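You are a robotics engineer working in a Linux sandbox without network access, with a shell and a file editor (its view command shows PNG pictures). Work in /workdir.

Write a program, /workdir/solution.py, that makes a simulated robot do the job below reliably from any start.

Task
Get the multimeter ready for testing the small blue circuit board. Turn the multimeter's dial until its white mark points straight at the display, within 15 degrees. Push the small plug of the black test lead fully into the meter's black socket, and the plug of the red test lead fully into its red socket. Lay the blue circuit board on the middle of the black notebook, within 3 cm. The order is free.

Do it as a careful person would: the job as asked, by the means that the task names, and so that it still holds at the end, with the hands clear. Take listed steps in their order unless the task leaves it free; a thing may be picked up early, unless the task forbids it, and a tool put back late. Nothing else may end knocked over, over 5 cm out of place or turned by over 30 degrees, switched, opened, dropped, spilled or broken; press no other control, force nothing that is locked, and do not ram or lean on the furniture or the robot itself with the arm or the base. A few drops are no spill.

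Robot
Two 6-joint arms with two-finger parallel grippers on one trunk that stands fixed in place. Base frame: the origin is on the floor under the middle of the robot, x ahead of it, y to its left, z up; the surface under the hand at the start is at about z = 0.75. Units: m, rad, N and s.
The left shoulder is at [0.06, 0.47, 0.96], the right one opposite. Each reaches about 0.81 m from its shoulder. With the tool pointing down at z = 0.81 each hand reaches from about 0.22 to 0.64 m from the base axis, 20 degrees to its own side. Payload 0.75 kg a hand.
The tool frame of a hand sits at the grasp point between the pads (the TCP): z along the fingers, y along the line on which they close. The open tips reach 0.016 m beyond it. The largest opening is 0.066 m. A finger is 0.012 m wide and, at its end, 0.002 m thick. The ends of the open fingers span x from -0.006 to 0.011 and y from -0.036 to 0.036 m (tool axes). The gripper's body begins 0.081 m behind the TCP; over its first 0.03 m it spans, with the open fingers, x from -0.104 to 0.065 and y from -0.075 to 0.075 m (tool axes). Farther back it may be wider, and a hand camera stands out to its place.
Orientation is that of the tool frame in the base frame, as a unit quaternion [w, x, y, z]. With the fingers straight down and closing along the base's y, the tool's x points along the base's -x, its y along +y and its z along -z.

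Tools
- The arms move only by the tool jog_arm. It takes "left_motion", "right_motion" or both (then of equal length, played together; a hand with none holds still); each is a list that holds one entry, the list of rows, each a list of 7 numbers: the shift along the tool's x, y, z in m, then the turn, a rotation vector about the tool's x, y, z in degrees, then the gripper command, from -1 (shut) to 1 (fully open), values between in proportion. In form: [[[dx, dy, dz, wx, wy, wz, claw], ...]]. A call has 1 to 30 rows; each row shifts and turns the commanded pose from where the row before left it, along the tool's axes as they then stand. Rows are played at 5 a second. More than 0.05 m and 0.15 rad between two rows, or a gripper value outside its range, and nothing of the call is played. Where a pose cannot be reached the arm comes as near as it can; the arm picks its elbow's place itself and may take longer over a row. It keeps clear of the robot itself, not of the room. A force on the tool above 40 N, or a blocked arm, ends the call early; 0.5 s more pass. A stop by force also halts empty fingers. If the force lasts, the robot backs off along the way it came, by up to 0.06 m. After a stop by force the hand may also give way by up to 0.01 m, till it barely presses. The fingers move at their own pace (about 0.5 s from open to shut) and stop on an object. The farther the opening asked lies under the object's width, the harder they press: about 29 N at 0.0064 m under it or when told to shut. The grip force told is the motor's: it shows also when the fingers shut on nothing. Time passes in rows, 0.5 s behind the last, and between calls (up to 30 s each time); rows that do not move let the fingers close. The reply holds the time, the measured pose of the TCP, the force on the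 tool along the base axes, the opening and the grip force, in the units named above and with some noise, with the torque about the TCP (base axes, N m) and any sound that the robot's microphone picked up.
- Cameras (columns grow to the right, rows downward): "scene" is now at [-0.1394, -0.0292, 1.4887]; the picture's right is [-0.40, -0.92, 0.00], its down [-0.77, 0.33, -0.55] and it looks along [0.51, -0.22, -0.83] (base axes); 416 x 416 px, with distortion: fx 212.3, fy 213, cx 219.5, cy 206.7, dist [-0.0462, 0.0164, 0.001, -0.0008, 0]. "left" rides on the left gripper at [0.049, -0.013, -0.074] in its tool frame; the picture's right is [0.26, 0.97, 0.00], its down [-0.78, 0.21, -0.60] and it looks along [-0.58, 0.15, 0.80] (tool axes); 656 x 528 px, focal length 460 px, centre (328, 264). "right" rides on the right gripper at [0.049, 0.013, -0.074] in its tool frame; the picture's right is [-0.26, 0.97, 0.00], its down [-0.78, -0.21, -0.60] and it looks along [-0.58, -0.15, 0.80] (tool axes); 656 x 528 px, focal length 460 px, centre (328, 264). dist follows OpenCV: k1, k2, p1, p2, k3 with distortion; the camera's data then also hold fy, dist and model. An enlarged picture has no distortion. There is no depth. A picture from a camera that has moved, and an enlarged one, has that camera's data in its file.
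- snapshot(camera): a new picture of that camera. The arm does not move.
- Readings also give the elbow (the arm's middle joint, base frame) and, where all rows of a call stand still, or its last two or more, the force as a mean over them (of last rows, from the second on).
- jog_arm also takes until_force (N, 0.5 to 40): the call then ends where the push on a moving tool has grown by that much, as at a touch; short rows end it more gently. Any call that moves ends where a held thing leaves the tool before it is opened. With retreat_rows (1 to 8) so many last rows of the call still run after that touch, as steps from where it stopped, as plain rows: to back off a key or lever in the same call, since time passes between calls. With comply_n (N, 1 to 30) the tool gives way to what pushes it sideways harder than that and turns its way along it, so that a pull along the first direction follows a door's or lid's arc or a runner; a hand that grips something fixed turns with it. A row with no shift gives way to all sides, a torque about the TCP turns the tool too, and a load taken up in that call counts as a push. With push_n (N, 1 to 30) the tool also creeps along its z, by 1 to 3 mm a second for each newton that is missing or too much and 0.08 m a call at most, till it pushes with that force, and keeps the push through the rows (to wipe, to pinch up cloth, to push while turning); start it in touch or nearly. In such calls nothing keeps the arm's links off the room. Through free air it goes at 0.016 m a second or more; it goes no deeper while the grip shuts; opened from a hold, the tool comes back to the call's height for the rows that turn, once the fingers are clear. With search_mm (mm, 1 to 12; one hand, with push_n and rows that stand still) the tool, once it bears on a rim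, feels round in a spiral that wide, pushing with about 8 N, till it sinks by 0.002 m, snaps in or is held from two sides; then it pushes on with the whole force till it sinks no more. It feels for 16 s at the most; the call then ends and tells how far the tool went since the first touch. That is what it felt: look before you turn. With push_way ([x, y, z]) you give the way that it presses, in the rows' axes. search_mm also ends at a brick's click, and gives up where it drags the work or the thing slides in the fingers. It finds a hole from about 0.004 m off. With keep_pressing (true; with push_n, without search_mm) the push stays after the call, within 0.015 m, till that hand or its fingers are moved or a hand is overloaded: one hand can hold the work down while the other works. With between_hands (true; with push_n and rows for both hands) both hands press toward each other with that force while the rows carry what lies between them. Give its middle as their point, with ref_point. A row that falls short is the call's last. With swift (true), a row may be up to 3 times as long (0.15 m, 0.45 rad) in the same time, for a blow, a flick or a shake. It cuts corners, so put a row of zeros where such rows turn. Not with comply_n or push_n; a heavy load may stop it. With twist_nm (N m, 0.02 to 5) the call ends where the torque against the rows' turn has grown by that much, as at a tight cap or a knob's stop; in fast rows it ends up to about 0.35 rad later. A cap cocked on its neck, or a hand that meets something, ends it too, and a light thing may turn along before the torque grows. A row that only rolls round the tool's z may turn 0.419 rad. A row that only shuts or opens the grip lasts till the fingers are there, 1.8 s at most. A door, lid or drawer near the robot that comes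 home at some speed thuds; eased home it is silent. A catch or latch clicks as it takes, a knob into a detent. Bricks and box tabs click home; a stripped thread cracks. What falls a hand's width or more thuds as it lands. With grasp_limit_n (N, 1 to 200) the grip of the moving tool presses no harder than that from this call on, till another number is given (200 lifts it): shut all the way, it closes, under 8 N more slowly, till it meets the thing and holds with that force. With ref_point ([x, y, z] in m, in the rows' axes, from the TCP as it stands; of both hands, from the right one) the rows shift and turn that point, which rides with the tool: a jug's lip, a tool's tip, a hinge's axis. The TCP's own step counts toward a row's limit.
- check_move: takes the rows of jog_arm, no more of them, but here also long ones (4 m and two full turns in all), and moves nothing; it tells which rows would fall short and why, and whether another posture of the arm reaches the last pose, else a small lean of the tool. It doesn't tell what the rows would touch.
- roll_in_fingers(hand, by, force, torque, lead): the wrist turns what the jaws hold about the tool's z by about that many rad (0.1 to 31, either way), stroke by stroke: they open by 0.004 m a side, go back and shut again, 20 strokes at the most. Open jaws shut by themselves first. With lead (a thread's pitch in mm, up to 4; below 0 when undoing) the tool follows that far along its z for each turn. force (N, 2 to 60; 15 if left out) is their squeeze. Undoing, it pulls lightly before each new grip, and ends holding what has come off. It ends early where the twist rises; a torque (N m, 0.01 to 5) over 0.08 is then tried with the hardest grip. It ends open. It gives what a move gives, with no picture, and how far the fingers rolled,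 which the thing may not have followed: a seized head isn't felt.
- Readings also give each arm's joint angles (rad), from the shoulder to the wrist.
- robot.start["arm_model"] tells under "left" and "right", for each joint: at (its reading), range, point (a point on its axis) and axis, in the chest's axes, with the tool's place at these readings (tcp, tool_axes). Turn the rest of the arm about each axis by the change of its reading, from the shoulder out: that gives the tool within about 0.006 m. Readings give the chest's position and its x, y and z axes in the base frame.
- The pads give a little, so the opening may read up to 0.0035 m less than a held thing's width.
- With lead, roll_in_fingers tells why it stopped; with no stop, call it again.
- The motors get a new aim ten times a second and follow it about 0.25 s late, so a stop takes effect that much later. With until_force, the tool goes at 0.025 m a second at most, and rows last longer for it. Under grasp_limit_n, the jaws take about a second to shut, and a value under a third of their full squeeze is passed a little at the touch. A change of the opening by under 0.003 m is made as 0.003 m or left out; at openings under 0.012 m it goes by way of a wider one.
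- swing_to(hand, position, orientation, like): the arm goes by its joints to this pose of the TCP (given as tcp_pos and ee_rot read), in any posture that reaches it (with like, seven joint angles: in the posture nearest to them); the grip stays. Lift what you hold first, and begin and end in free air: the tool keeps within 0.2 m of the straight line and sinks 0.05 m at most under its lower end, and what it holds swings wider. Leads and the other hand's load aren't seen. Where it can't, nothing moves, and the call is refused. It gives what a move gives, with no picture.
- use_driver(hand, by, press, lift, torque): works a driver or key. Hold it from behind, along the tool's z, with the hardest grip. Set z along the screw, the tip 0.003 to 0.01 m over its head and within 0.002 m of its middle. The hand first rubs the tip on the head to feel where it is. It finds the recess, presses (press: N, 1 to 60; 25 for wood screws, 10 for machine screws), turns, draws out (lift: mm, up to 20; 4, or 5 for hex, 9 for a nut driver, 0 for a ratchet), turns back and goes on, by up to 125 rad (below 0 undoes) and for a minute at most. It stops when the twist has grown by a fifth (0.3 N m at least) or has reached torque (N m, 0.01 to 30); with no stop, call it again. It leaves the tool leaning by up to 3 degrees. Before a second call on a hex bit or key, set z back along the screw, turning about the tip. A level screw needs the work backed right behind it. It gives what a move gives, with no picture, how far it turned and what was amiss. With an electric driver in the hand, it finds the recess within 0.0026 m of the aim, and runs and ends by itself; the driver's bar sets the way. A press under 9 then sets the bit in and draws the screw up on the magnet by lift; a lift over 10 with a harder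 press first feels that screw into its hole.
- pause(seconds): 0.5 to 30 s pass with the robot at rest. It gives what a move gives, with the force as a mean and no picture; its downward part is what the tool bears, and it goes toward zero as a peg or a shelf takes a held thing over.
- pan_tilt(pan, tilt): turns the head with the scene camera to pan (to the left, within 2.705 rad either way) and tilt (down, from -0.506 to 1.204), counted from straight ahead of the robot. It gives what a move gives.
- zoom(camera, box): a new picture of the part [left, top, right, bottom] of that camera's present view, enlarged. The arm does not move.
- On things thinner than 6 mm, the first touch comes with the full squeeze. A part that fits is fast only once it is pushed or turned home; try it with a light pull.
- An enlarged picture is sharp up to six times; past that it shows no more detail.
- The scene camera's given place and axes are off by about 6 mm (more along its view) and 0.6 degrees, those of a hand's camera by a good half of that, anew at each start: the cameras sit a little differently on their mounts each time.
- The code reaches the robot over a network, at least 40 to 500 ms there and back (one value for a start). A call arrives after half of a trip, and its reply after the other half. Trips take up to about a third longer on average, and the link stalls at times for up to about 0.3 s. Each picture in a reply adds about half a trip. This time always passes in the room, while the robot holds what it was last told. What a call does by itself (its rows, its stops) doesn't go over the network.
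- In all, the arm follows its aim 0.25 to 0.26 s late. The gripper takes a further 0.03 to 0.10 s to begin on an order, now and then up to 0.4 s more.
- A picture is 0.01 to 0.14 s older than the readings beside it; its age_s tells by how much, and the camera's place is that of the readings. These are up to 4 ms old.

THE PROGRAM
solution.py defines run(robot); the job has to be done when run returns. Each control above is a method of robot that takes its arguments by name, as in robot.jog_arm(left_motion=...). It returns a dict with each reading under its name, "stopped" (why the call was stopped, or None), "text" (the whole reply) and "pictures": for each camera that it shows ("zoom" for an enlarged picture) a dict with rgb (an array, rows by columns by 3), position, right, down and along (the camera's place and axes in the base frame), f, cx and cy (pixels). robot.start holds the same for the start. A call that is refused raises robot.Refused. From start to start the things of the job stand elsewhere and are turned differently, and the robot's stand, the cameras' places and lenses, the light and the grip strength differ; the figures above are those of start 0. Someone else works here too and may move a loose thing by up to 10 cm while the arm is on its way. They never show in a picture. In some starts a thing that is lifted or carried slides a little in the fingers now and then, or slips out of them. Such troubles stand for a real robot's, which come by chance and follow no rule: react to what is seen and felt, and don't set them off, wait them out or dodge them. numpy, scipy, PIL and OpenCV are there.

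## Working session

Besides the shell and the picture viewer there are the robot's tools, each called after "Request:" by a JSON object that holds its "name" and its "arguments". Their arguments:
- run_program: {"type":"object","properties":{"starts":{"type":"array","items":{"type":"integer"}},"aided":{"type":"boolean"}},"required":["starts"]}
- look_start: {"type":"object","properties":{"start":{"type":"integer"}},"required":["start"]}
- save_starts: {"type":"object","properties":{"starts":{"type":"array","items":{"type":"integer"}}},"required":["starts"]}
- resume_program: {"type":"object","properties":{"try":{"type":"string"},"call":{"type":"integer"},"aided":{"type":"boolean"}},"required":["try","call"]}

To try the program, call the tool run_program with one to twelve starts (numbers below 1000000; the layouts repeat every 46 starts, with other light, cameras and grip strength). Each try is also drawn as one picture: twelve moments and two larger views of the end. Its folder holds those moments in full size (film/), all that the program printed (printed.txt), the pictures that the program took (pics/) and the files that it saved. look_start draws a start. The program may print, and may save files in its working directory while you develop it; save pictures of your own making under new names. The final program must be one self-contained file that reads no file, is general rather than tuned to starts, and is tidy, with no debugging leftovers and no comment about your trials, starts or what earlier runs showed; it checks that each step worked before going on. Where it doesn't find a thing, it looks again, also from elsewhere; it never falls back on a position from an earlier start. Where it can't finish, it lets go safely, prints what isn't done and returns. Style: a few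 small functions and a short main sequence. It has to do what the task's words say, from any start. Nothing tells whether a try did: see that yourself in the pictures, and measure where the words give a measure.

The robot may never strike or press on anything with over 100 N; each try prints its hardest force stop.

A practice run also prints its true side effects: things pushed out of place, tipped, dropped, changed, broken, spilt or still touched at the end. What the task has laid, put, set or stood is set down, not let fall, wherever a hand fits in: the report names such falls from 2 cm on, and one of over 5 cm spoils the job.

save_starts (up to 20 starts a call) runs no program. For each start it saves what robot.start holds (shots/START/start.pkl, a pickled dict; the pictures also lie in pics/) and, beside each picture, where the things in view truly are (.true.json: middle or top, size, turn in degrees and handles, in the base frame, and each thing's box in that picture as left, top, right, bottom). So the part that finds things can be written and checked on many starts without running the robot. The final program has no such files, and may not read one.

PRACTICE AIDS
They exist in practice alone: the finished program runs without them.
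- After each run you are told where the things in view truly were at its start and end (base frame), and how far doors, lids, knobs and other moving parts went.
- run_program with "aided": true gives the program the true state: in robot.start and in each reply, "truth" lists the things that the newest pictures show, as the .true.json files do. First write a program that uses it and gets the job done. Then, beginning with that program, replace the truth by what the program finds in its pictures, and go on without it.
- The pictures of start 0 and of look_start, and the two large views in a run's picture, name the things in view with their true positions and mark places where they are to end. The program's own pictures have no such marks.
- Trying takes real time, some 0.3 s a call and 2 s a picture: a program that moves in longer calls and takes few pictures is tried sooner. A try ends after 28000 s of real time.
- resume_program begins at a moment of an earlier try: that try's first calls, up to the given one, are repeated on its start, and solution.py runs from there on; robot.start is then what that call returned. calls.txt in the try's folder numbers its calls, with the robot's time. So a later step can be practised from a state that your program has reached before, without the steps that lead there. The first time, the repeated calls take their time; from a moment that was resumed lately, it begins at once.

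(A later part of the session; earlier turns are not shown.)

Request:
{"name": "run_program", "arguments": {"starts": [1], "aided": true}}

```text
start 1: the program ran to its end; ended at 7 s after 12 calls; force stops 0; side effects: none; picture: runs/002_start1/film.png
truly, at the start (base frame, m): range dial middle [0.417, 0.065, 0.78], turned to 45.0 degrees (shut 0.0, open 270.0); multimeter middle [0.417, 0.069, 0.763], turned 4.0 degrees; test lead plug middle [0.38, -0.029, 0.757], turned -94.0 degrees; salvaged circuit board middle [0.42, -0.127, 0.754], turned -109.0 degrees; notebook middle [0.583, -0.048, 0.756], turned -89.0 degrees; test probe middle [0.341, -0.21, 0.756], turned -90.0 degrees; spare circuit board middle [0.42, -0.19, 0.754], turned -90.0 degrees; test lead middle [0.35, 0.198, 0.752]; test probe middle [0.403, 0.24, 0.755], turned -89.0 degrees; ruler middle [0.476, -0.31, 0.751], turned -90.0 degrees; glass fuse middle [0.542, -0.253, 0.757], turned -98.0 degrees; small battery middle [0.529, 0.188, 0.759], turned -78.0 degrees; case screw middle [0.552, 0.107, 0.756], turned 50.0 degrees; small battery middle [0.511, 0.246, 0.759], turned -87.0 degrees; case screw middle [0.566, 0.097, 0.756], turned -50.0 degrees; steel parts dish middle [0.35, -0.43, 0.771], turned -90.0 degrees
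truly, at the end (base frame, m): range dial middle [0.417, 0.065, 0.78], turned to 45.0 degrees (shut 0.0, open 270.0); multimeter middle [0.417, 0.069, 0.763], turned 4.0 degrees; test lead plug middle [0.38, -0.029, 0.757], turned -94.0 degrees; salvaged circuit board middle [0.42, -0.127, 0.754], turned -109.0 degrees; notebook middle [0.583, -0.048, 0.756], turned -89.0 degrees; test probe middle [0.341, -0.21, 0.756], turned -90.0 degrees; test lead middle [0.35, 0.198, 0.752]; spare circuit board middle [0.42, -0.19, 0.754], turned -90.0 degrees; test probe middle [0.403, 0.24, 0.755], turned -89.0 degrees; case screw middle [0.552, 0.107, 0.756], turned 50.0 degrees; case screw middle [0.566, 0.097, 0.756], turned -50.0 degrees; small battery middle [0.529, 0.188, 0.759], turned -78.0 degrees; screw tray middle [0.575, 0.1, 0.756], turned -94.0 degrees; case screw middle [0.579, 0.106, 0.756], turned 5.0 degrees; ruler middle [0.476, -0.31, 0.751], turned -90.0 degrees; test lead middle [0.226, -0.034, 0.684]
truly, parts that move: range dial turns from 0 (shut) to 270 (open) degrees: 45 at the start, 45 to 45 on the way, 45 at the end
 1.0, 0.0], [0.0, 0.0, 1.0]]
head pan, tilt: [-0.126, 1.051] dict_keys([])
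[{'name': 'range dial', 'centre': [0.417, 0.065, 0.78], 'handles': [[0.417, 0.065, 0.783]], 'moves': 'turns', 'axis': [0.0, 0.0, -1.0], 'pivot': [0.417, 0.065, 0.776], 'now': 45.0, 'shut_open': [0.0, 270.0]}, {'name': 'multimeter', 'centre': [0.417, 0.069, 0.763], 'size': [0.068, 0.126, 0.026], 'yaw': 4.0, 'tilt': 0, 'foot_top_z': [0.75, 0.776]}, {'name': 'test lead plug', 'centre': [0.38, -0.029, 0.757], 'size': [0.021, 0.009, 0.015], 'yaw': -94.0, 'tilt': 1, 'foot_top_z': [0.75, 0.765]}, {'name': 'salvaged circuit board', 'centre': [0.42, -0.127, 0.754], 'size': [0.042, 0.032, 0.008], 'yaw': -109.0, 'tilt': 0, 'foot_top_z': [0.75, 0.758]}, {'name': 'notebook', 'centre': [0.583, -0.048, 0.756], 'size': [0.155, 0.21, 0.013], 'yaw': -89.0, 'tilt': 0, 'foot_top_z': [0.75, 0.763]}, {'name': 'test probe', 'centre': [0.341, -0.21, 0.756], 'size': [0.112, 0.013, 0.013], 'yaw': -90.0, 'tilt': 13, 'foot_top_z': [0.747, 0.765]}, {'name': 'test lead', 'centre': [0.35, 0.198, 0.752], 'corners': [[0.384, 0.365, 0.752], [0.348, 0.378, 0.752], [0.342, 0.014, 0.752], [0.381, -0.016, 0.76]], 'top_z': 0.761}, {'name': 'spare circuit board', 'centre': [0.42, -0.19, 0.754], 'size': [0.042, 0.032, 0.008], 'yaw': -90.0, 'tilt': 0, 'foot_top_z': [0.75, 0.758]}, {'name': 'test probe', 'centre': [0.403, 0.24, 0.755], 'size': [0.112, 0.013, 0.013], 'yaw': -89.0, 'tilt': 23, 'foot_top_z': [0.746, 0.765]}, {'name': 'case screw', 'centre': [0.552, 0.107, 0.756], 'size': [0.006, 0.006, 0.013], 'yaw': 50.0, 'tilt': 98, 'foot_top_z': [0.752, 0.761]}, {'name': 'case screw', 'centre': [0.566, 0.097, 0.756], 'size': [0.006, 0.006, 0.013], 'yaw': -50.0, 'tilt': 98, 'foot_top_z': [0.752, 0.761]}, {'name': 'small battery', 'centre': [0.529, 0.188, 0.759], 'size': [0.044, 0.01, 0.01], 'yaw': -78.0, 'tilt': 0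, 'foot_top_z': [0.754, 0.764]}, {'name': 'screw tray', 'centre': [0.575, 0.1, 0.756], 'size': [0.07, 0.09, 0.012], 'yaw': -94.0, 'tilt': 0, 'foot_top_z': [0.75, 0.762]}, {'name': 'case screw', 'centre': [0.579, 0.106, 0.756], 'size': [0.006, 0.006, 0.013], 'yaw': 5.0, 'tilt': 98, 'foot_top_z': [0.752, 0.761]}, {'name': 'ruler', 'centre': [0.476, -0.31, 0.751], 'size': [0.312, 0.034, 0.003], 'yaw': -90.0, 'tilt': 0, 'foot_top_z': [0.75, 0.753]}, {'name': 'test lead', 'centre': [0.226, -0.034, 0.684], 'corners': [[0.341, -0.149, 0.754], [0.298, 0.014, 0.76], [0.2, 0.02, 0.61], [0.341, -0.149, 0.754]], 'top_z': 0.76}]
```

```bash
cd /workdir; ls -R runs/002_start1 | head -60; cat runs/002_start1/calls.txt | cut -c1-200; cut -c1-400 runs/002_start1/printed.txt | sed -n 2,80p | grep -v -E "^(left|chest|head)"
```

```text
runs/002_start1:
calls.txt
film
film.png
pics
printed.txt
solution.py

runs/002_start1/film:
00_0s.png
01_0s.png
02_0s.png
03_6s.png
04_6s.png
05_6s.png
06_6s.png
07_6s.png
08_6s.png
09_7s.png
10_7s.png
11_7s.png

runs/002_start1/pics:
000_left.json
000_left.png
000_right.json
000_right.png
000_scene.json
000_scene.png
001_zoom.json
001_zoom.png
002_zoom.json
002_zoom.png
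004_right.json
004_right.png
005_zoom.json
005_zoom.png
007_right.json
007_right.png
008_zoom.json
008_zoom.png
012_left.json
012_left.png
013_zoom.json
013_zoom.png
1 0.1 s zoom
2 0.2 s zoom
3 2.1 s jog_arm
4 2.1 s snapshot
5 2.3 s zoom
6 3.5 s jog_arm
7 3.6 s snapshot
8 3.7 s zoom
9 5.5 s jog_arm
10 7.1 s jog_arm
11 7.1 s snapshot
12 7.3 s zoom
2.92 times; it has an f, cx and cy of its own
{'position': array([-0.1381, -0.0087,  1.4843]), 'right': array([-0.1249, -0.9922,  0.    ]), 'down': array([-0.8606,  0.1084, -0.4977]), 'along': array([ 0.4938, -0.0622, -0.8674]), 'f': 514.2, 'cx': 251.1, 'cy': 246.3, 'age_s': 0.032, 'rgb': (416, 416, 3)}
{'position': array([-0.1381, -0.0087,  1.4843]), 'right': array([-0.125 , -0.9922,  0.    ]), 'down': array([-0.8606,  0.1084, -0.4977]), 'along': array([ 0.4938, -0.0622, -0.8674]), 'f': 1040.6, 'cx': 294.3, 'cy': 283.3, 'age_s': 0.032, 'rgb': (416, 416, 3)}
clock: 2.1
right_tcp_pos: [0.2991, -0.064, 0.9041]
right_ee_rot: [0.0, 0.003, 1.0, -0.004]
right_ft_force: [-8.4, -15.8, -0.6]
right_ft_torque: [-0.29, 0.31, -0.02]
right_width: 0.066
right_gripper_force: 0.1
right_joint angles: [1.04, 0.468, 0.0, 1.433, -0.003, 1.246, 1.045]
right_elbow: [0.1552, -0.3069, 1.2011]
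right joints allow a turn about the tool's z of: [1.92, -4.014]
4.10 times; it has an f, cx and cy of its own {'position': array([ 0.251 , -0.0507,  0.9773]), 'right': array([ 0.2613,  0.9653, -0.0035]), 'down': array([ 0.7738, -0.2073,  0.5986]), 'along': array([ 0.5771, -0.159 , -0.801 ]), 'f': 1885.5, 'cx': -94.3, 'cy': 542.8, 'age_s': 0.038, 'rgb': (528, 656, 3)}
clock: 3.5
right_tcp_pos: [0.3283, -0.0414, 0.8237]
right_ee_rot: [0.001, 0.003, 1.0, -0.004]
right_ft_force: [-10.3, -16.2, 1.4]
right_ft_torque: [-0.34, 0.3, -0.07]
right_width: 0.066
right_gripper_force: 0.0
right_joint angles: [1.014, 0.688, 0.0, 1.332, -0.005, 1.126, 1.021]
right_elbow: [0.1851, -0.269, 1.1539]
right joints allow a turn about the tool's z of: [1.92, -4.014]
4.10 times; it has an f, cx and cy of its own {'position': array([ 0.2804, -0.028 ,  0.8967]), 'right': array([ 0.2627,  0.9648, -0.0048]), 'down': array([ 0.7738, -0.2077,  0.5984]), 'along': array([ 0.5764, -0.161 , -0.8012]), 'f': 1885.5, 'cx': 41.0, 'cy': 337.8, 'age_s': 0.039, 'rgb': (528, 656, 3)}
clock: 7.1
right_tcp_pos: [0.352, -0.1971, 0.9431]
right_ee_rot: [-0.003, 0.001, 1.0, -0.005]
right_ft_force: [11.4, 12.2, -1.9]
right_ft_torque: [0.2, -0.37, 0.01]
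right_width: 0.066
right_gripper_force: 0.0
right_joint angles: [0.754, 0.202, 0.0, 1.705, -0.002, 1.246, 0.754]
right_elbow: [0.147, -0.3889, 1.2419]
[{'name': 'range dial', 'centre': [0.417, 0.065, 0.78], 'handles': [[0.417, 0.065, 0.783]], 'moves': 'turns', 'axis': [0.0, 0.0, -1.0], 'pivot': [0.417, 0.065, 0.776], 'now': 45.0, 'shut_open': [0.0, 270.0]}, {'name': 'multimeter', 'centre': [0.417, 0.069, 0.763], 'size': [0.068, 0.126, 0.026], 'yaw': 4.0, 'tilt': 0, 'foot_top_z': [0.75, 0.776]}, {'name': 'test lead plug', 'centre': [0.38, -0.029,
```

```bash
cd /workdir; cat > mont.py <<'E'
import sys
from PIL import Image, ImageDraw
def mont(files,out,cols=2,w=656,h=528):
    rows=(len(files)+cols-1)//cols
    W=Image.new('RGB',(cols*w,rows*h))
    for k,f in enumerate(files):
        im=Image.open(f).convert('RGB'); s=min(w/im.width,h/im.height)
        im=im.resize((int(im.width*s),int(im.height*s)),Image.LANCZOS)
        ImageDraw.Draw(im).text((3,3),f[-32:],fill=(255,255,0))
        W.paste(im,((k%cols)*w,(k//cols)*h))
    W.save(out)
if __name__=='__main__':
    mont(sys.argv[3:],'/workdir/pics/m.png',int(sys.argv[1]),int(sys.argv[2]),int(int(sys.argv[2])*528/656))
E
cd runs/002_start1/pics; python3 /workdir/mont.py 3 600 001_zoom.png 004_right.png 005_zoom.png 007_right.png 008_zoom.png 013_zoom.png
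```

```text
(no output)
```

View /workdir/pics/m.png

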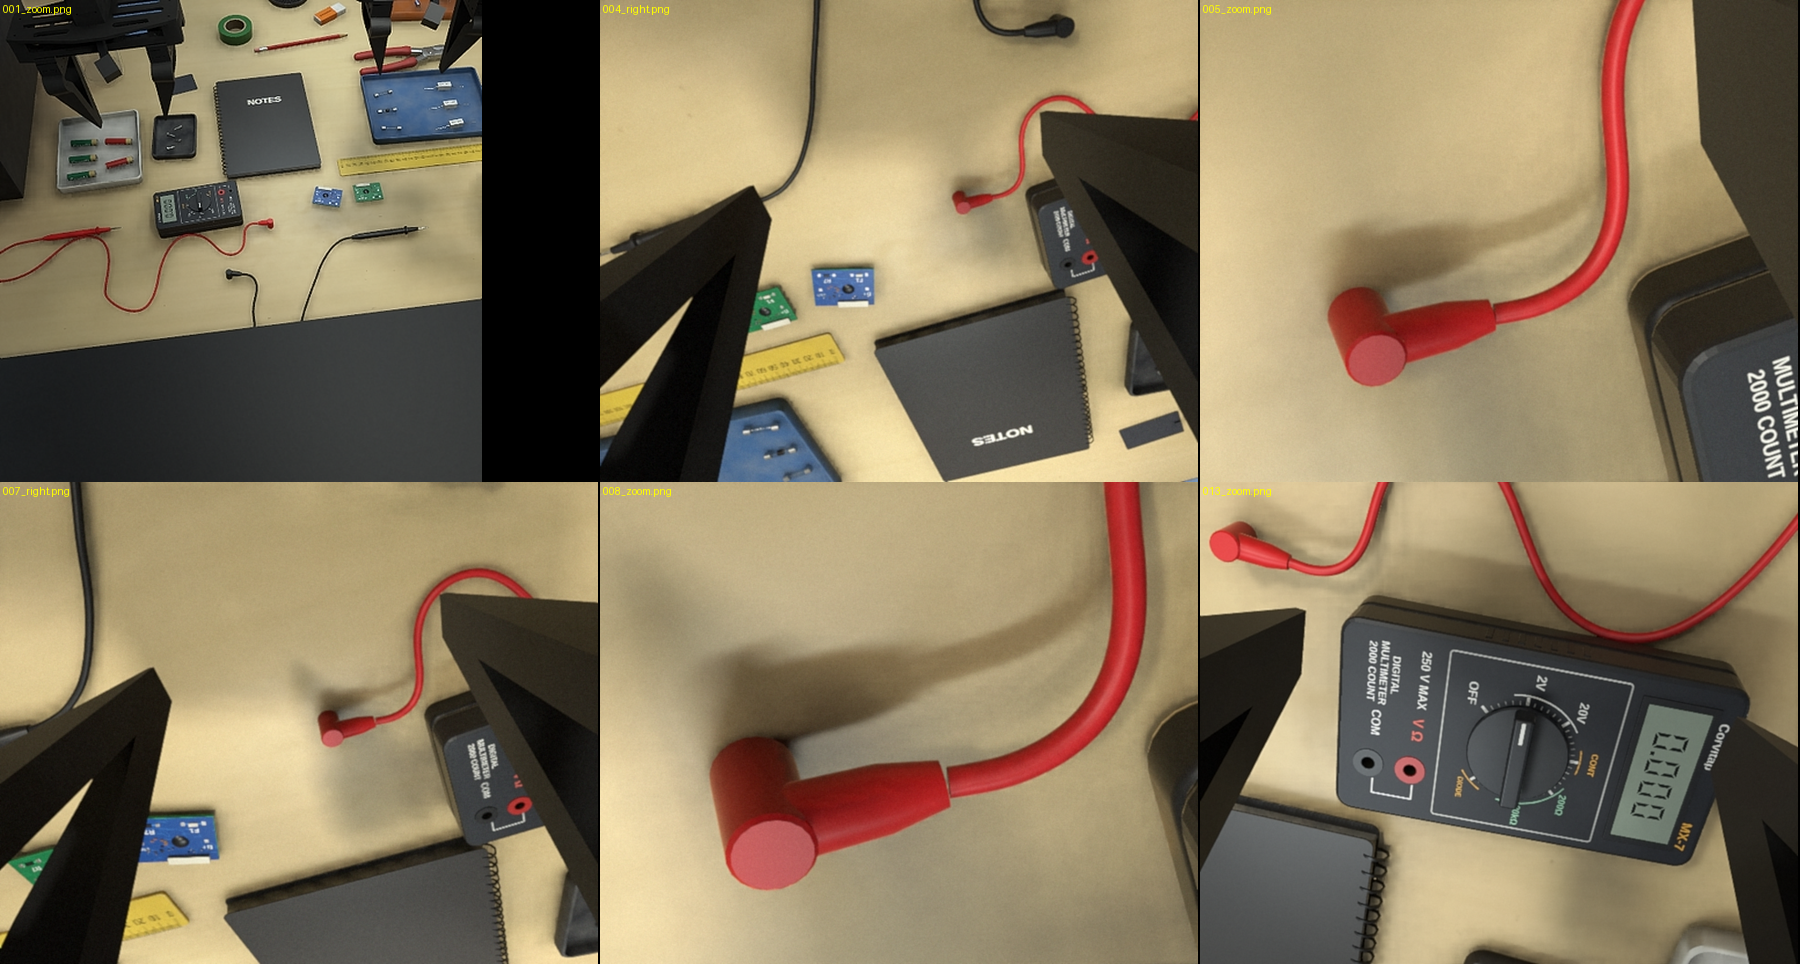

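```bash
cd /workdir; mkdir -p dev; cat > dev/base.py <<'E'
import numpy as np, pickle, cv2
from scipy.spatial.transform import Rotation as Rot
def pose(r,h):
    q=r[h+'_ee_rot']; return np.array(r[h+'_tcp_pos']),Rot.from_quat([q[1],q[2],q[3],q[0]]).as_matrix()
def rows_to(p0,R0,p1,R1,claw,step=0.04,ang=0.13):
    rv=Rot.from_matrix(R0.T@R1).as_rotvec()
    n=max(1,int(np.ceil(max(np.linalg.norm(p1-p0)/step,np.linalg.norm(rv)/ang))))
    rows=[];R=R0
    for i in range(n):
        rows.append([*(R.T@(p1-p0)/n),*np.degrees(rv/n),claw]); R=R@Rot.from_rotvec(rv/n).as_matrix()
    return [[float(x) for x in r] for r in rows]
DOWN=np.diag([-1.,1,-1])
def ori(yaw,tilt=0):
    return Rot.from_euler('z',yaw,degrees=True).as_matrix()@Rot.from_euler('y',-tilt,degrees=True).as_matrix()@DOWN
def proj(pic,P):
    d=np.array(P)-pic['position']; z=d@pic['along']
    return np.array([pic['cx']+pic['f']*(d@pic['right'])/z,pic['cy']+pic['f']*(d@pic['down'])/z])
class A:
    def __init__(s,robot,h):
        s.robot=robot;s.h=h;s.r=robot.start;s.p,s.R=pose(s.r,h);s.claw=1
    def go(s,p,R=None,claw=None,step=0.04,**kw):
        R=s.R if R is None else R; p=np.array(p,float)
        if claw is not None: s.claw=claw
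        rows=rows_to(s.p,s.R,p,R,s.claw,step)
        for i in range(0,len(rows),30):
            s.r=s.robot.jog_arm(**{s.h+'_motion':[rows[i:i+30]]},**kw)
        s.p,s.R=p,R
        return s.r
    def snap(s):
        s.r=s.robot.snapshot(camera=s.h); s.pic=s.r['pictures'][s.h]; return s.pic
    def zoom(s,P,k):
        u,v=proj(s.pic,P); w,h=328/k,264/k
        u=np.clip(u,w,656-w);v=np.clip(v,h,528-h)
        r=s.robot.zoom(camera=s.h,box=[int(u-w),int(v-h),int(u+w),int(v+h)]); return r['pictures']['zoom']
E
cat > dev/e2.py <<'E'
def run(robot):
    L=A(robot,'left');Rt=A(robot,'right')
    log=[]
    print(robot.check_move(right_motion=[[[0,0,0.01,0,0,0,1]]]))
    print(robot.check_move(right_motion=[[[-0.5,0,0.01,0,0,0,1]]])['text'])
    plug=np.array([0.38,-0.029,0.757])
    Rt.go([0.33,-0.16,0.90],ori(70,40))
    Rt.go([0.345,-0.13,0.82],ori(70,40))
    Rt.snap(); Rt.zoom(plug,3);Rt.zoom(plug,5)
    print(Rt.r['text'])
    Rt.go([0.33,-0.2,0.9],ori(10,40))
    Rt.go([0.30,-0.14,0.81],ori(10,40))
    Rt.snap(); Rt.zoom([0.42,-0.127,0.754],3)
    Rt.go([0.33,-0.2,0.95],ori(0,0))
    L.go([0.40,0.09,0.87],ori(-50,0))
    m=np.array([0.417,0.069,0.776])
    for p,R in [([0.39,0.10,0.87],ori(-50,0)),([0.39,0.12,0.87],ori(-80,-15)),([0.36,0.07,0.85],ori(0,20)),([0.40,0.17,0.83],ori(-80,35))]:
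        L.go(p,R); pic=L.snap(); z=L.zoom(m,1.6); log.append((L.r,z))
    pickle.dump(log,open('log.pkl','wb'))
    L.go([0.39,0.10,0.87],ori(-50,10))
    st=[]
    for ax in range(3):
        for sg in [1]*6+[-1]*12+[1]*6:
            d=np.zeros(3);d[ax]=0.002*sg
            r=L.go(L.p+d)
            st.append((L.p.copy(),L.R.copy(),r))
    pickle.dump(st,open('steps.pkl','wb'))
    pickle.dump(robot.start,open('start.pkl','wb'))
E
cat dev/base.py dev/e2.py > solution.py
```

```text
(no output)
```

Request:
{"name": "run_program", "arguments": {"starts": [1]}}

```text
start 1: the program ran to its end; ended at 78 s after 98 calls; force stops 0; side effects: none; picture: runs/003_start1/film.png
truly, at the start (base frame, m): range dial middle [0.417, 0.065, 0.78], turned to 45.0 degrees (shut 0.0, open 270.0); multimeter middle [0.417, 0.069, 0.763], turned 4.0 degrees; test lead plug middle [0.38, -0.029, 0.757], turned -94.0 degrees; salvaged circuit board middle [0.42, -0.127, 0.754], turned -109.0 degrees; notebook middle [0.583, -0.048, 0.756], turned -89.0 degrees; test probe middle [0.341, -0.21, 0.756], turned -90.0 degrees; spare circuit board middle [0.42, -0.19, 0.754], turned -90.0 degrees; test lead middle [0.35, 0.198, 0.752]; test probe middle [0.403, 0.24, 0.755], turned -89.0 degrees; ruler middle [0.476, -0.31, 0.751], turned -90.0 degrees; glass fuse middle [0.542, -0.253, 0.757], turned -98.0 degrees; small battery middle [0.529, 0.188, 0.759], turned -78.0 degrees; case screw middle [0.552, 0.107, 0.756], turned 50.0 degrees; small battery middle [0.511, 0.246, 0.759], turned -87.0 degrees; case screw middle [0.566, 0.097, 0.756], turned -50.0 degrees; steel parts dish middle [0.35, -0.43, 0.771], turned -90.0 degrees
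truly, at the end (base frame, m): range dial middle [0.417, 0.065, 0.78], turned to 45.0 degrees (shut 0.0, open 270.0); test lead plug middle [0.3, 0.027, 0.757], turned 80.0 degrees; multimeter middle [0.417, 0.069, 0.763], turned 4.0 degrees; test lead plug middle [0.38, -0.029, 0.757], turned -94.0 degrees; salvaged circuit board middle [0.42, -0.127, 0.754], turned -109.0 degrees; notebook middle [0.583, -0.048, 0.756], turned -89.0 degrees; spare circuit board middle [0.42, -0.19, 0.754], turned -90.0 degrees; test lead middle [0.35, 0.198, 0.752]; test probe middle [0.403, 0.24, 0.755], turned -89.0 degrees; case screw middle [0.552, 0.107, 0.756], turned 50.0 degrees; small battery middle [0.529, 0.188, 0.759], turned -78.0 degrees; case screw middle [0.566, 0.097, 0.756], turned -50.0 degrees; small battery middle [0.511, 0.246, 0.759], turned -87.0 degrees; screw tray middle [0.575, 0.1, 0.756], turned -94.0 degrees; ruler middle [0.476, -0.31, 0.751], turned -90.0 degrees; case screw middle [0.579, 0.106, 0.756], turned 5.0 degrees
truly, parts that move: range dial turns from 0 (shut) to 270 (open) degrees: 45 at the start, 45 to 45 on the way, 45 at the end
{'stopped': None, 'text': 'every row is in reach', 'every row is in reach': '', 'pictures': {}}
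right hand would fall short: row 1 (row 1: the arm is stretched; short by 0.346 m and 0.0 rad; no clear posture reaches the last pose from here)
taken
```

```bash
cd /workdir/runs/003_start1; ls . pics | tr '\n' ' '; cd pics; f=($(ls *zoom.png)); python3 /workdir/mont.py 3 600 ${f[@]:0:6}
```

```text
.: calls.txt film film.png log.pkl pics printed.txt solution.py start.pkl steps.pkl  pics: 000_left.json 000_left.png 000_right.json 000_right.png 000_scene.json 000_scene.png 005_right.json 005_right.png 006_zoom.json 006_zoom.png 007_zoom.json 007_zoom.png 011_right.json 011_right.png 012_zoom.json 012_zoom.png 016_left.json 016_left.png 017_zoom.json 017_zoom.png 020_left.json 020_left.png 021_zoom.json 021_zoom.png 023_left.json 023_left.png 024_zoom.json 024_zoom.png 027_left.json 027_left.png 028_zoom.json 028_zoom.png 
```

View /workdir/pics/m.png

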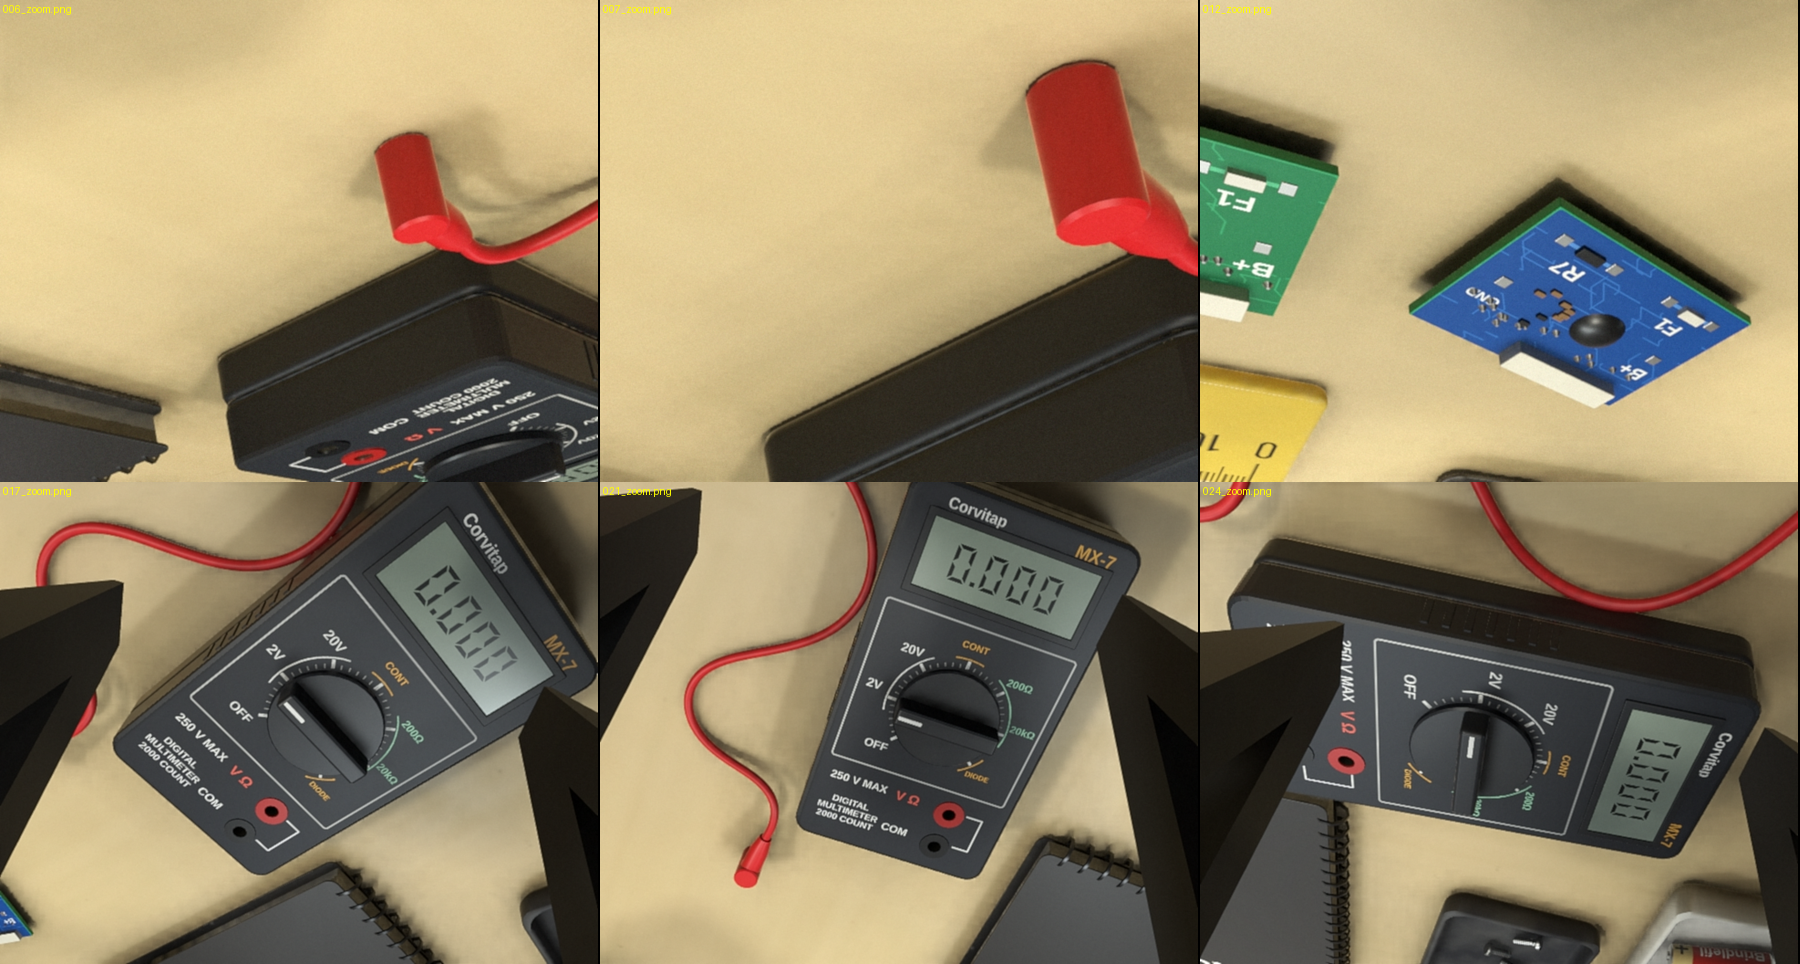

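```bash
cd /workdir; cat > dev/kin.py <<'E'
import numpy as np
from scipy.spatial.transform import Rotation as Rot
IDX=[0,1,3,4,5,6]
class Kin:
    def __init__(s,start,h):
        m=start['arm_model'][h]; C=np.array(start['chest axes']).T; c=np.array(start['chest position'])
        s.q0=np.array(m['at'])[IDX]; s.lim=np.array(m['range'])[IDX]
        s.pt=np.array(m['point'])[IDX]@C.T+c; s.ax=np.array(m['axis'])[IDX]@C.T; s.ax/=np.linalg.norm(s.ax,axis=1)[:,None]
        s.p0=C@m['tcp']+c; s.R0=Rot.from_matrix(C@np.array(m['tool_axes']).T).as_matrix()
    def fk(s,q):
        R=np.eye(3);t=np.zeros(3);ax=[];pt=[]
        for a,p,d in zip(s.ax,s.pt,q-s.q0):
            ax.append(R@a);pt.append(R@p+t)
            Rj=Rot.from_rotvec(a*d).as_matrix(); t=t+R@(p-Rj@p); R=R@Rj
        p=R@s.p0+t; ax=np.array(ax);pt=np.array(pt)
        return p,R@s.R0,np.vstack([np.cross(ax,p-pt).T,ax.T])
    def ik(s,p,R,q):
        q=np.array(q,float)
        for i in range(50):
            p1,R1,J=s.fk(q); e=np.r_[p-p1,Rot.from_matrix(R@R1.T).as_rotvec()]
            if np.abs(e).max()<1e-6: break
            q+=np.linalg.solve(J.T@J+1e-6*np.eye(6),J.T@e)
        return q
E
cat > a1.py <<'E'
import sys;sys.path.insert(0,'dev')
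from base import *; from kin import *
np.set_printoptions(precision=2,suppress=True,linewidth=200)
st=pickle.load(open('runs/003_start1/steps.pkl','rb'));s0=pickle.load(open('runs/003_start1/start.pkl','rb'))
K=Kin(s0,'left')
for p,R,r in st[:48:2]+st[48:]:
    q=np.array(r['left_joint angles'])[IDX]; pm,Rm=pose(r,'left')
    qc=K.ik(p,R,q); pf,Rf,J=K.fk(q)
    tau=J.T@np.r_[r['left_ft_force'],r['left_ft_torque']]
    print((p-st[0][0])*1e3,(pm-p)*1e3,'fk',np.abs(pf-pm).max().round(4),'dq',(qc-q)*1e3,'tau',tau)
E
python3 a1.py
```

```text
[0. 0. 0.] [-2.3 -0.3  4. ] fk 0.0004 dq [ -1.12  16.05 -12.97  -6.39   8.83   1.59] tau [-0.3   0.87  4.78 -0.02  2.71  0.07]
[4. 0. 0.] [-2.9 -0.6  3.9] fk 0.0001 dq [ -3.51  15.2  -12.95  -5.07   7.71  -0.43] tau [ 0.17  1.5   5.42  0.03  2.97 -0.  ]
[8. 0. 0.] [-2.8  0.3  4.3] fk 0.0003 dq [ -2.82  18.45 -16.16  -3.78   8.72  -0.35] tau [ 0.49  1.33  5.18  0.06  2.86 -0.02]
[8. 0. 0.] [0.  0.  4.1] fk 0.0001 dq [ 2.18 11.45 -6.16 -5.78  4.72  4.65] tau [ 0.39 -0.27  1.67  0.06  1.16 -0.04]
[4. 0. 0.] [1.  0.  2.1] fk 0.0004 dq [ 3.49  3.2   3.05 -7.07 -1.29  6.57] tau [-0.75 -1.75 -3.16 -0.19 -1.39  0.  ]
[0. 0. 0.] [ 0.6  0.9 -1.8] fk 0.0005 dq [ 3.88 -4.95  3.03 -8.39 -3.17  8.59] tau [-0.4  -1.89 -4.02 -0.07 -1.86 -0.01]
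[-4.  0.  0.] [ 0.5  1.5 -6.2] fk 0.0001 dq [  5.34 -12.99   0.78  -7.74   1.07   8.71] tau [-0.23 -0.63 -3.9  -0.01 -2.22  0.  ]
[-8.  0.  0.] [-1.1  1.5 -9.5] fk 0.0009 dq [  3.87 -19.93   2.32  -7.12  -0.56   4.94] tau [-0.56 -0.21 -4.76 -0.09 -2.9   0.02]
[-12.   0.   0.] [ -1.6   2.1 -10.9] fk 0.0005 dq [  3.48 -21.76  -0.36  -6.53  -1.07   5.27] tau [-0.16 -0.21 -5.05  0.05 -3.09  0.03]
[-12.   0.   0.] [ -3.6   2.3 -11.1] fk 0.0003 dq [ -0.52 -16.76  -9.36  -5.53   1.93   2.27] tau [-0.65  2.14  0.17 -0.14 -0.58  0.03]
[-8.  0.  0.] [-4.8  1.1 -8.4] fk 0.0002 dq [ -5.13  -8.93 -13.68  -4.12   7.44  -2.06] tau [0.87 2.81 3.27 0.28 1.04 0.03]
[-4.  0.  0.] [-3.5  0.7 -4. ] fk 0.0003 dq [ -2.66  -0.99 -13.22  -2.74   8.07  -0.29] tau [ 0.52  2.34  3.94  0.07  1.6  -0.03]
[-2.  2.  0.] [-2.3 -0.4 -2.4] fk 0.0004 dq [-2.81 -1.46 -7.42 -2.43  4.78 -0.11] tau [ 0.17  0.4  -0.49 -0.02 -0.63 -0.01]
[-2.  6.  0.] [-2.5 -0.3 -5.3] fk 0.0005 dq [ -2.67 -10.33  -2.29  -3.13  -0.43   0.3 ] tau [ 0.54 -0.88 -4.21  0.11 -2.29 -0.01]
[-2. 10.  0.] [-2.6 -0.4 -8.5] fk 0.0003 dq [ -3.61 -17.1    0.61  -3.81  -1.52   0.62] tau [ 0.48  0.29 -3.76  0.11 -2.4  -0.01]
[-2. 10.  0.] [-2.1  1.6 -9.7] fk 0.0006 dq [ -0.61 -17.1   -3.39  -5.81   0.48   4.62] tau [ 0.1   1.57 -0.6   0.01 -0.82  0.01]
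[-2.  6.  0.] [-1.5  2.4 -6.7] fk 0.0007 dq [  4.33  -8.33 -11.29  -7.13   6.57   7.3 ] tau [-0.2   2.72  3.14 -0.09  0.9  -0.01]
[-2.  2.  0.] [-1.2  3.3 -3.7] fk 0.0006 dq [  4.19   0.54 -15.42  -8.43   7.78   8.89] tau [-0.48  2.23  3.58 -0.16  1.38  0.01]
[-2. -2.  0.] [-1.4  3.  -0.5] fk 0.0005 dq [  2.98   9.52 -18.78  -7.7   11.12   8.37] tau [-0.58  1.81  4.46 -0.16  2.16 -0.01]
[-2. -6.  0.] [-0.5  2.7  4.1] fk 0.0003 dq [  5.69  18.6  -17.37  -6.94   8.6    7.74] tau [-0.22  1.13  4.64  0.01  2.53  0.02]
[ -2. -10.   0.] [-0.1  1.6  4.4] fk 0.0005 dq [  4.33  14.79 -12.2   -6.15   6.22   7.02] tau [-0.4   1.37  5.   -0.09  2.76  0.  ]
[ -2. -10.   0.] [-0.6 -0.3  4.1] fk 0.0003 dq [ 1.33 11.79 -6.2  -6.15  3.22  3.02] tau [0.19 0.43 3.06 0.11 1.74 0.03]
[-2. -6.  0.] [-1.3 -1.7  2.1] fk 0.0003 dq [-3.31  2.6   2.63 -4.94 -3.4   0.74] tau [ 0.39 -1.59 -3.08  0.17 -1.37  0.03]
[-2. -2.  0.] [-1.9 -0.4 -3.2] fk 0.0001 dq [-2.02 -6.48  0.22 -3.7  -2.88 -0.63] tau [ 0.49 -1.05 -3.81  0.11 -2.   -0.04]
[-2.  0.  2.] [-2.2  0.2 -7.7] fk 0.0004 dq [ -0.9  -13.91  -3.48  -3.09   4.27   1.18] tau [ 0.56  0.59 -2.02  0.05 -1.67 -0.06]
[-2.  0.  4.] [-2.4  0.5 -9.7] fk 0.0004 dq [ -0.9  -16.81  -5.93  -3.12   7.62   1.23] tau [ 0.39  1.35 -1.39  0.07 -1.76  0.  ]
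[-2.  0.  6.] [ -2.9   1.6 -11.5] fk 0.0005 dq [ -0.9  -17.67  -8.44  -3.15   7.99   1.28] tau [ 0.17  1.73 -1.33 -0.03 -1.86 -0.04]
[-2.  0.  8.] [ -3.6   2.3 -13.6] fk 0.0004 dq [ -0.9  -20.51 -10.98  -3.17   8.37   1.32] tau [ 0.21  3.13  0.74 -0.04 -0.93 -0.05]
[-2.  0. 10.] [ -4.    2.8 -14.4] fk 0.0005 dq [ -0.9  -22.31 -13.58  -3.2    7.77   1.37] tau [ 0.51  3.42  1.26  0.15 -0.69  0.01]
[-2.  0. 12.] [ -4.3   2.9 -15.4] fk 0.0006 dq [ -0.9  -23.08 -16.22  -3.22  10.18   1.41] tau [ 0.41  3.51  1.49  0.04 -0.54 -0.03]
[-2.  0. 10.] [ -3.9   2.7 -12.4] fk 0.0002 dq [ -0.9  -18.31 -11.58  -3.2    4.77   1.37] tau [ 0.13  2.98  1.61 -0.02 -0.    0.01]
[-2.  0.  8.] [ -3.8   2.7 -10.1] fk 0.0003 dq [ -0.9  -15.51  -8.98  -3.17  -0.63   1.32] tau [ 0.53  1.96 -0.43  0.09 -0.72 -0.03]
[-2.  0.  6.] [-3.1  2.4 -7.8] fk 0.0005 dq [ -0.9  -10.67  -6.44  -3.15  -3.01   1.28] tau [-0.25  0.89 -1.43 -0.13 -1.01  0.01]
[-2.  0.  4.] [-2.3  1.4 -5.5] fk 0.0004 dq [-0.9  -7.81 -3.93 -3.12 -2.38  1.23] tau [ 0.49  0.25 -1.45  0.12 -0.81 -0.02]
[-2.  0.  2.] [-1.3  0.3 -3.2] fk 0.0003 dq [-0.9  -4.91 -1.48 -3.09 -0.73  1.18] tau [ 0.63 -1.25 -3.49  0.15 -1.68 -0.  ]
[-2.  0.  0.] [-0.9 -0.1 -1.4] fk 0.0003 dq [ 0.1  -1.98 -1.07 -3.07  0.93  1.14] tau [ 0.01 -1.08 -3.24 -0.05 -1.58 -0.03]
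[-2.  0. -2.] [-0.5 -0.4  0.6] fk 0.0005 dq [ 0.1   0.97  0.3  -3.04 -3.39  1.09] tau [ 0.49 -1.31 -2.79  0.06 -1.18 -0.06]
[-2.  0. -4.] [ 0.  -0.9  2.6] fk 0.0001 dq [ 0.1   3.96  2.61 -3.01 -2.69  1.05] tau [ 0.1  -1.45 -2.28 -0.03 -0.76 -0.03]
[-2.  0. -6.] [ 0.4 -1.2  4.4] fk 0.0002 dq [ 0.1   6.98  2.89 -2.98 -2.98  1.  ] tau [-0.24 -1.98 -2.76 -0.16 -0.93 -0.06]
[-2.  0. -8.] [ 0.5 -1.3  5.7] fk 0.0001 dq [ 0.1  10.02  3.11 -2.95 -3.26  2.95] tau [ 0.14 -2.62 -2.82  0.   -0.71 -0.02]
[ -2.   0. -10.] [ 0.9 -1.6  7.5] fk 0.0001 dq [ 0.1  13.1   3.29 -2.93 -3.51  2.91] tau [ 0.3  -2.37 -2.16  0.03 -0.36 -0.02]
[ -2.   0. -12.] [ 0.9 -1.5  8. ] fk 0.0007 dq [ 0.1  16.21  2.43 -2.9  -1.76  2.86] tau [-0.09 -2.23 -1.86 -0.1  -0.19 -0.03]
[ -2.   0. -10.] [ 0.9 -1.4  5.7] fk 0.0006 dq [ 0.1  11.1  -1.71 -2.93  3.49  2.91] tau [ 0.72 -1.48 -0.17  0.17  0.36 -0.02]
[-2.  0. -8.] [ 0.7 -1.2  3.5] fk 0.0004 dq [ 0.1   8.02 -3.89 -2.95  8.74  2.95] tau [ 0.41 -0.42  0.56  0.08  0.26 -0.  ]
[-2.  0. -6.] [-0.1 -0.5  1.3] fk 0.0004 dq [ 0.1   4.98 -6.11 -4.98  9.02  3.  ] tau [ 0.5  -0.68  0.26  0.02  0.1  -0.05]
[-2.  0. -4.] [-1.   0.5 -1.2] fk 0.0003 dq [ 0.1   1.96 -8.39 -5.01  7.31  3.05] tau [ 0.37  0.71  1.58  0.06  0.55 -0.03]
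[-2.  0. -2.] [-1.4  1.  -3.2] fk 0.0005 dq [ 0.1  -1.03 -8.7  -5.04  8.61  3.09] tau [ 0.38  1.93  3.22  0.03  1.28 -0.03]
[-2.  0.  0.] [-1.8  1.2 -4.9] fk 0.0003 dq [  0.1   -3.98 -11.07  -5.07  10.93   3.14] tau [-0.15  1.62  2.51 -0.08  0.87  0.  ]
```

```bash
cd /workdir; cat > a2.py <<'E'
import sys;sys.path.insert(0,'dev')
from base import *
log=pickle.load(open('runs/003_start1/log.pkl','rb'))
def ortho(pic,c,yaw,z,w,h,res):
    Rz=Rot.from_euler('z',yaw,degrees=True).as_matrix()
    X,Y=np.meshgrid((np.arange(w)-w/2)*res,-(np.arange(h)-h/2)*res)
    P=np.dstack([X,Y,0*X])@Rz.T+[c[0],c[1],z]
    d=P-pic['position'];zz=d@pic['along']
    return cv2.remap(pic['rgb'],(pic['cx']+pic['f']*(d@pic['right'])/zz).astype('f'),(pic['cy']+pic['f']*(d@pic['down'])/zz).astype('f'),cv2.INTER_CUBIC)
o=[ortho(z,[0.417,0.069],4,0.776,450,750,0.00025) for r,z in log]
cv2.imwrite('pics/m.png',np.hstack(o)[...,::-1])
E
python3 a2.py
```

```text
(no output)
```

View /workdir/pics/m.png

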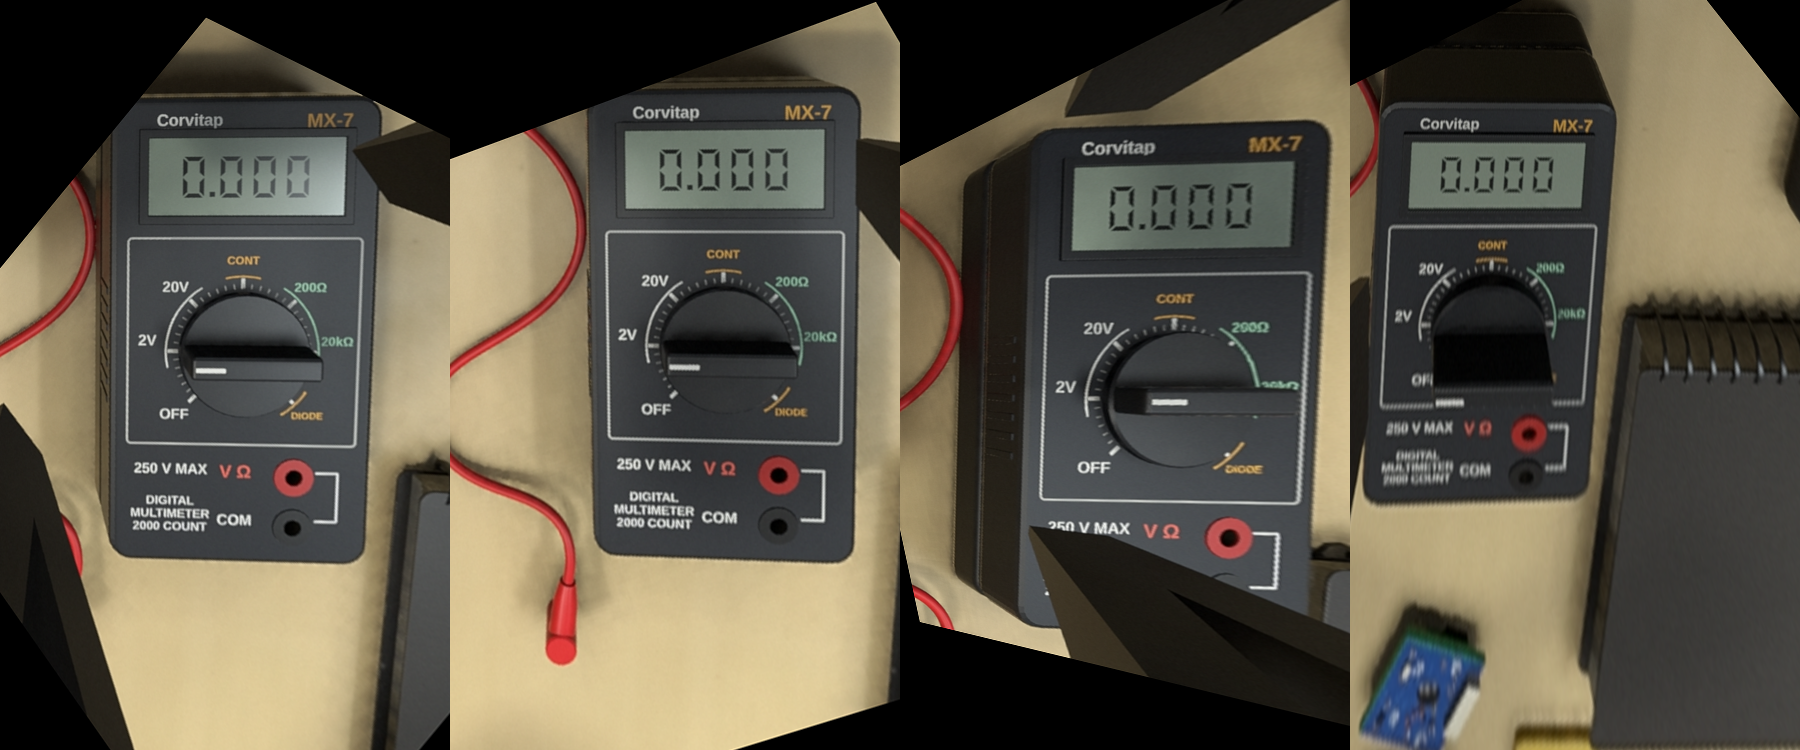

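```bash
cd /workdir; cat > a3.py <<'E'
import sys;sys.path.insert(0,'dev')
from base import *
from scipy.optimize import least_squares
from scipy.ndimage import map_coordinates
np.set_printoptions(precision=4,suppress=True,linewidth=200)
log=pickle.load(open('runs/003_start1/log.pkl','rb'))
init=[[(129,238),(363,239),(355,446),(127,443)],[(607-450,232),(844-450,232),(841-450,443),(609-450,438)],[(1047-900,277),(1311-900,272),(1299-900,503),(1041-900,499)],[(1390-1350,226),(1596-1350,226),(1583-1350,403),(1381-1350,405)]]
Rz=Rot.from_euler('z',4,degrees=True).as_matrix()
cor=[]
for (r,z),c in zip(log,init):
    uv=np.array([proj(z,Rz@[(x-225)*.00025,-(y-375)*.00025,0]+[0.417,0.069,0.776]) for x,y in c])
    g=z['rgb'].astype(float).min(2)
    for it in range(2):
        lines=[]
        for k in range(4):
            a,b=uv[k],uv[(k+1)%4];t=(b-a)/np.linalg.norm(b-a);n=np.array([-t[1],t[0]])
            pts=[]
            for s in np.linspace(.06,.94,50):
                o=np.arange(-4,4.01,.1);P=a+(b-a)*s+o[:,None]*n
                v=map_coordinates(g,[P[:,1],P[:,0]],order=3); v=v-v.min()
                if v.max()<40: continue
                w=np.clip(v-v.max()*.4,0,None);pts.append((P*w[:,None]).sum(0)/w.sum())
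            l=cv2.fitLine(np.array(pts,'f'),cv2.DIST_HUBER,0.3,.01,.01).ravel()
            lines.append(np.cross([l[2],l[3],1],[l[2]+l[0],l[3]+l[1],1]))
        uv=np.array([(lambda x:x[:2]/x[2])(np.cross(lines[k-1],lines[k])) for k in range(4)])
    cor.append(uv)
W=0.060
def pnp(z,uv,asp):
    obj=np.array([[-1,asp,0],[1,asp,0],[1,-asp,0],[-1,-asp,0]])*W/2
    K=np.array([[z['f'],0,z['cx']],[0,z['f'],z['cy']],[0,0,1]])
    ok,rv,tv=cv2.solvePnP(obj,uv,K,None,flags=cv2.SOLVEPNP_IPPE); rv,tv=cv2.solvePnPRefineLM(obj,uv,K,None,rv,tv)
    return rv.ravel(),tv.ravel(),(cv2.projectPoints(obj,rv,tv,K,None)[0][:,0]-uv).ravel()
for asp in np.arange(0.88,0.95,0.01): print(round(asp,3),[np.abs(pnp(z,uv,asp)[2]).max().round(2) for (r,z),uv in zip(log,cor)])
asp=least_squares(lambda a:np.concatenate([pnp(z,uv,a[0])[2] for (r,z),uv in zip(log[:3],cor)]),[0.9],diff_step=1e-3).x[0];print(asp)
o=[]
for (r,z),uv in zip(log,cor):
    rv,tv,e=pnp(z,uv,asp);R=Rot.from_rotvec(rv).as_matrix()
    C=np.array([z['right'],z['down'],z['along']]).T
    print('meter in read frame',C@tv+z['position'],Rot.from_matrix(C@R).as_rotvec(degrees=True),'cam in meter',-R.T@tv,z['position'])
    X,Y=np.meshgrid((np.arange(600)-300)*.000125,-(np.arange(1100)-560)*.000125)
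    P=np.dstack([X,Y,0*X])@R.T+tv
    im=cv2.remap(z['rgb'],(z['cx']+z['f']*P[...,0]/P[...,2]).astype('f'),(z['cy']+z['f']*P[...,1]/P[...,2]).astype('f'),cv2.INTER_CUBIC)
    o.append(im)
pickle.dump(o,open('dev/faces.pkl','wb'))
cv2.imwrite('pics/m.png',np.hstack(o[:3])[...,::-1])
E
python3 a3.py
```

```text
0.88 [np.float64(2.96), np.float64(2.56), np.float64(2.13), np.float64(1.15)]
0.89 [np.float64(2.48), np.float64(2.14), np.float64(1.78), np.float64(0.96)]
0.9 [np.float64(2.01), np.float64(1.72), np.float64(1.43), np.float64(0.77)]
0.91 [np.float64(1.53), np.float64(1.3), np.float64(1.09), np.float64(0.57)]
0.92 [np.float64(1.07), np.float64(0.89), np.float64(0.75), np.float64(0.38)]
0.93 [np.float64(0.61), np.float64(0.49), np.float64(0.42), np.float64(0.19)]
0.94 [np.float64(0.15), np.float64(0.09), np.float64(0.09), np.float64(0.02)]
0.9427098622575092
meter in read frame [0.4252 0.0743 0.7663] [ 4.6112 -2.9628  4.6563] cam in meter [-0.0653  0.0722  0.164 ] [0.3463 0.1273 0.9316]
meter in read frame [0.4308 0.0764 0.7682] [ 4.8284 -4.2644  5.1592] cam in meter [-0.0384  0.0898  0.1859] [0.3713 0.1459 0.9571]
meter in read frame [0.4282 0.0664 0.7765] [ 2.1189 -3.8048  4.0247] cam in meter [-0.1321  0.0052  0.1249] [0.2882 0.0576 0.8923]
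meter in read frame [0.3981 0.0547 0.7608] [2.4662 2.0434 1.0497] cam in meter [-0.0271  0.1975  0.0972] [0.3711 0.2473 0.8673]
```

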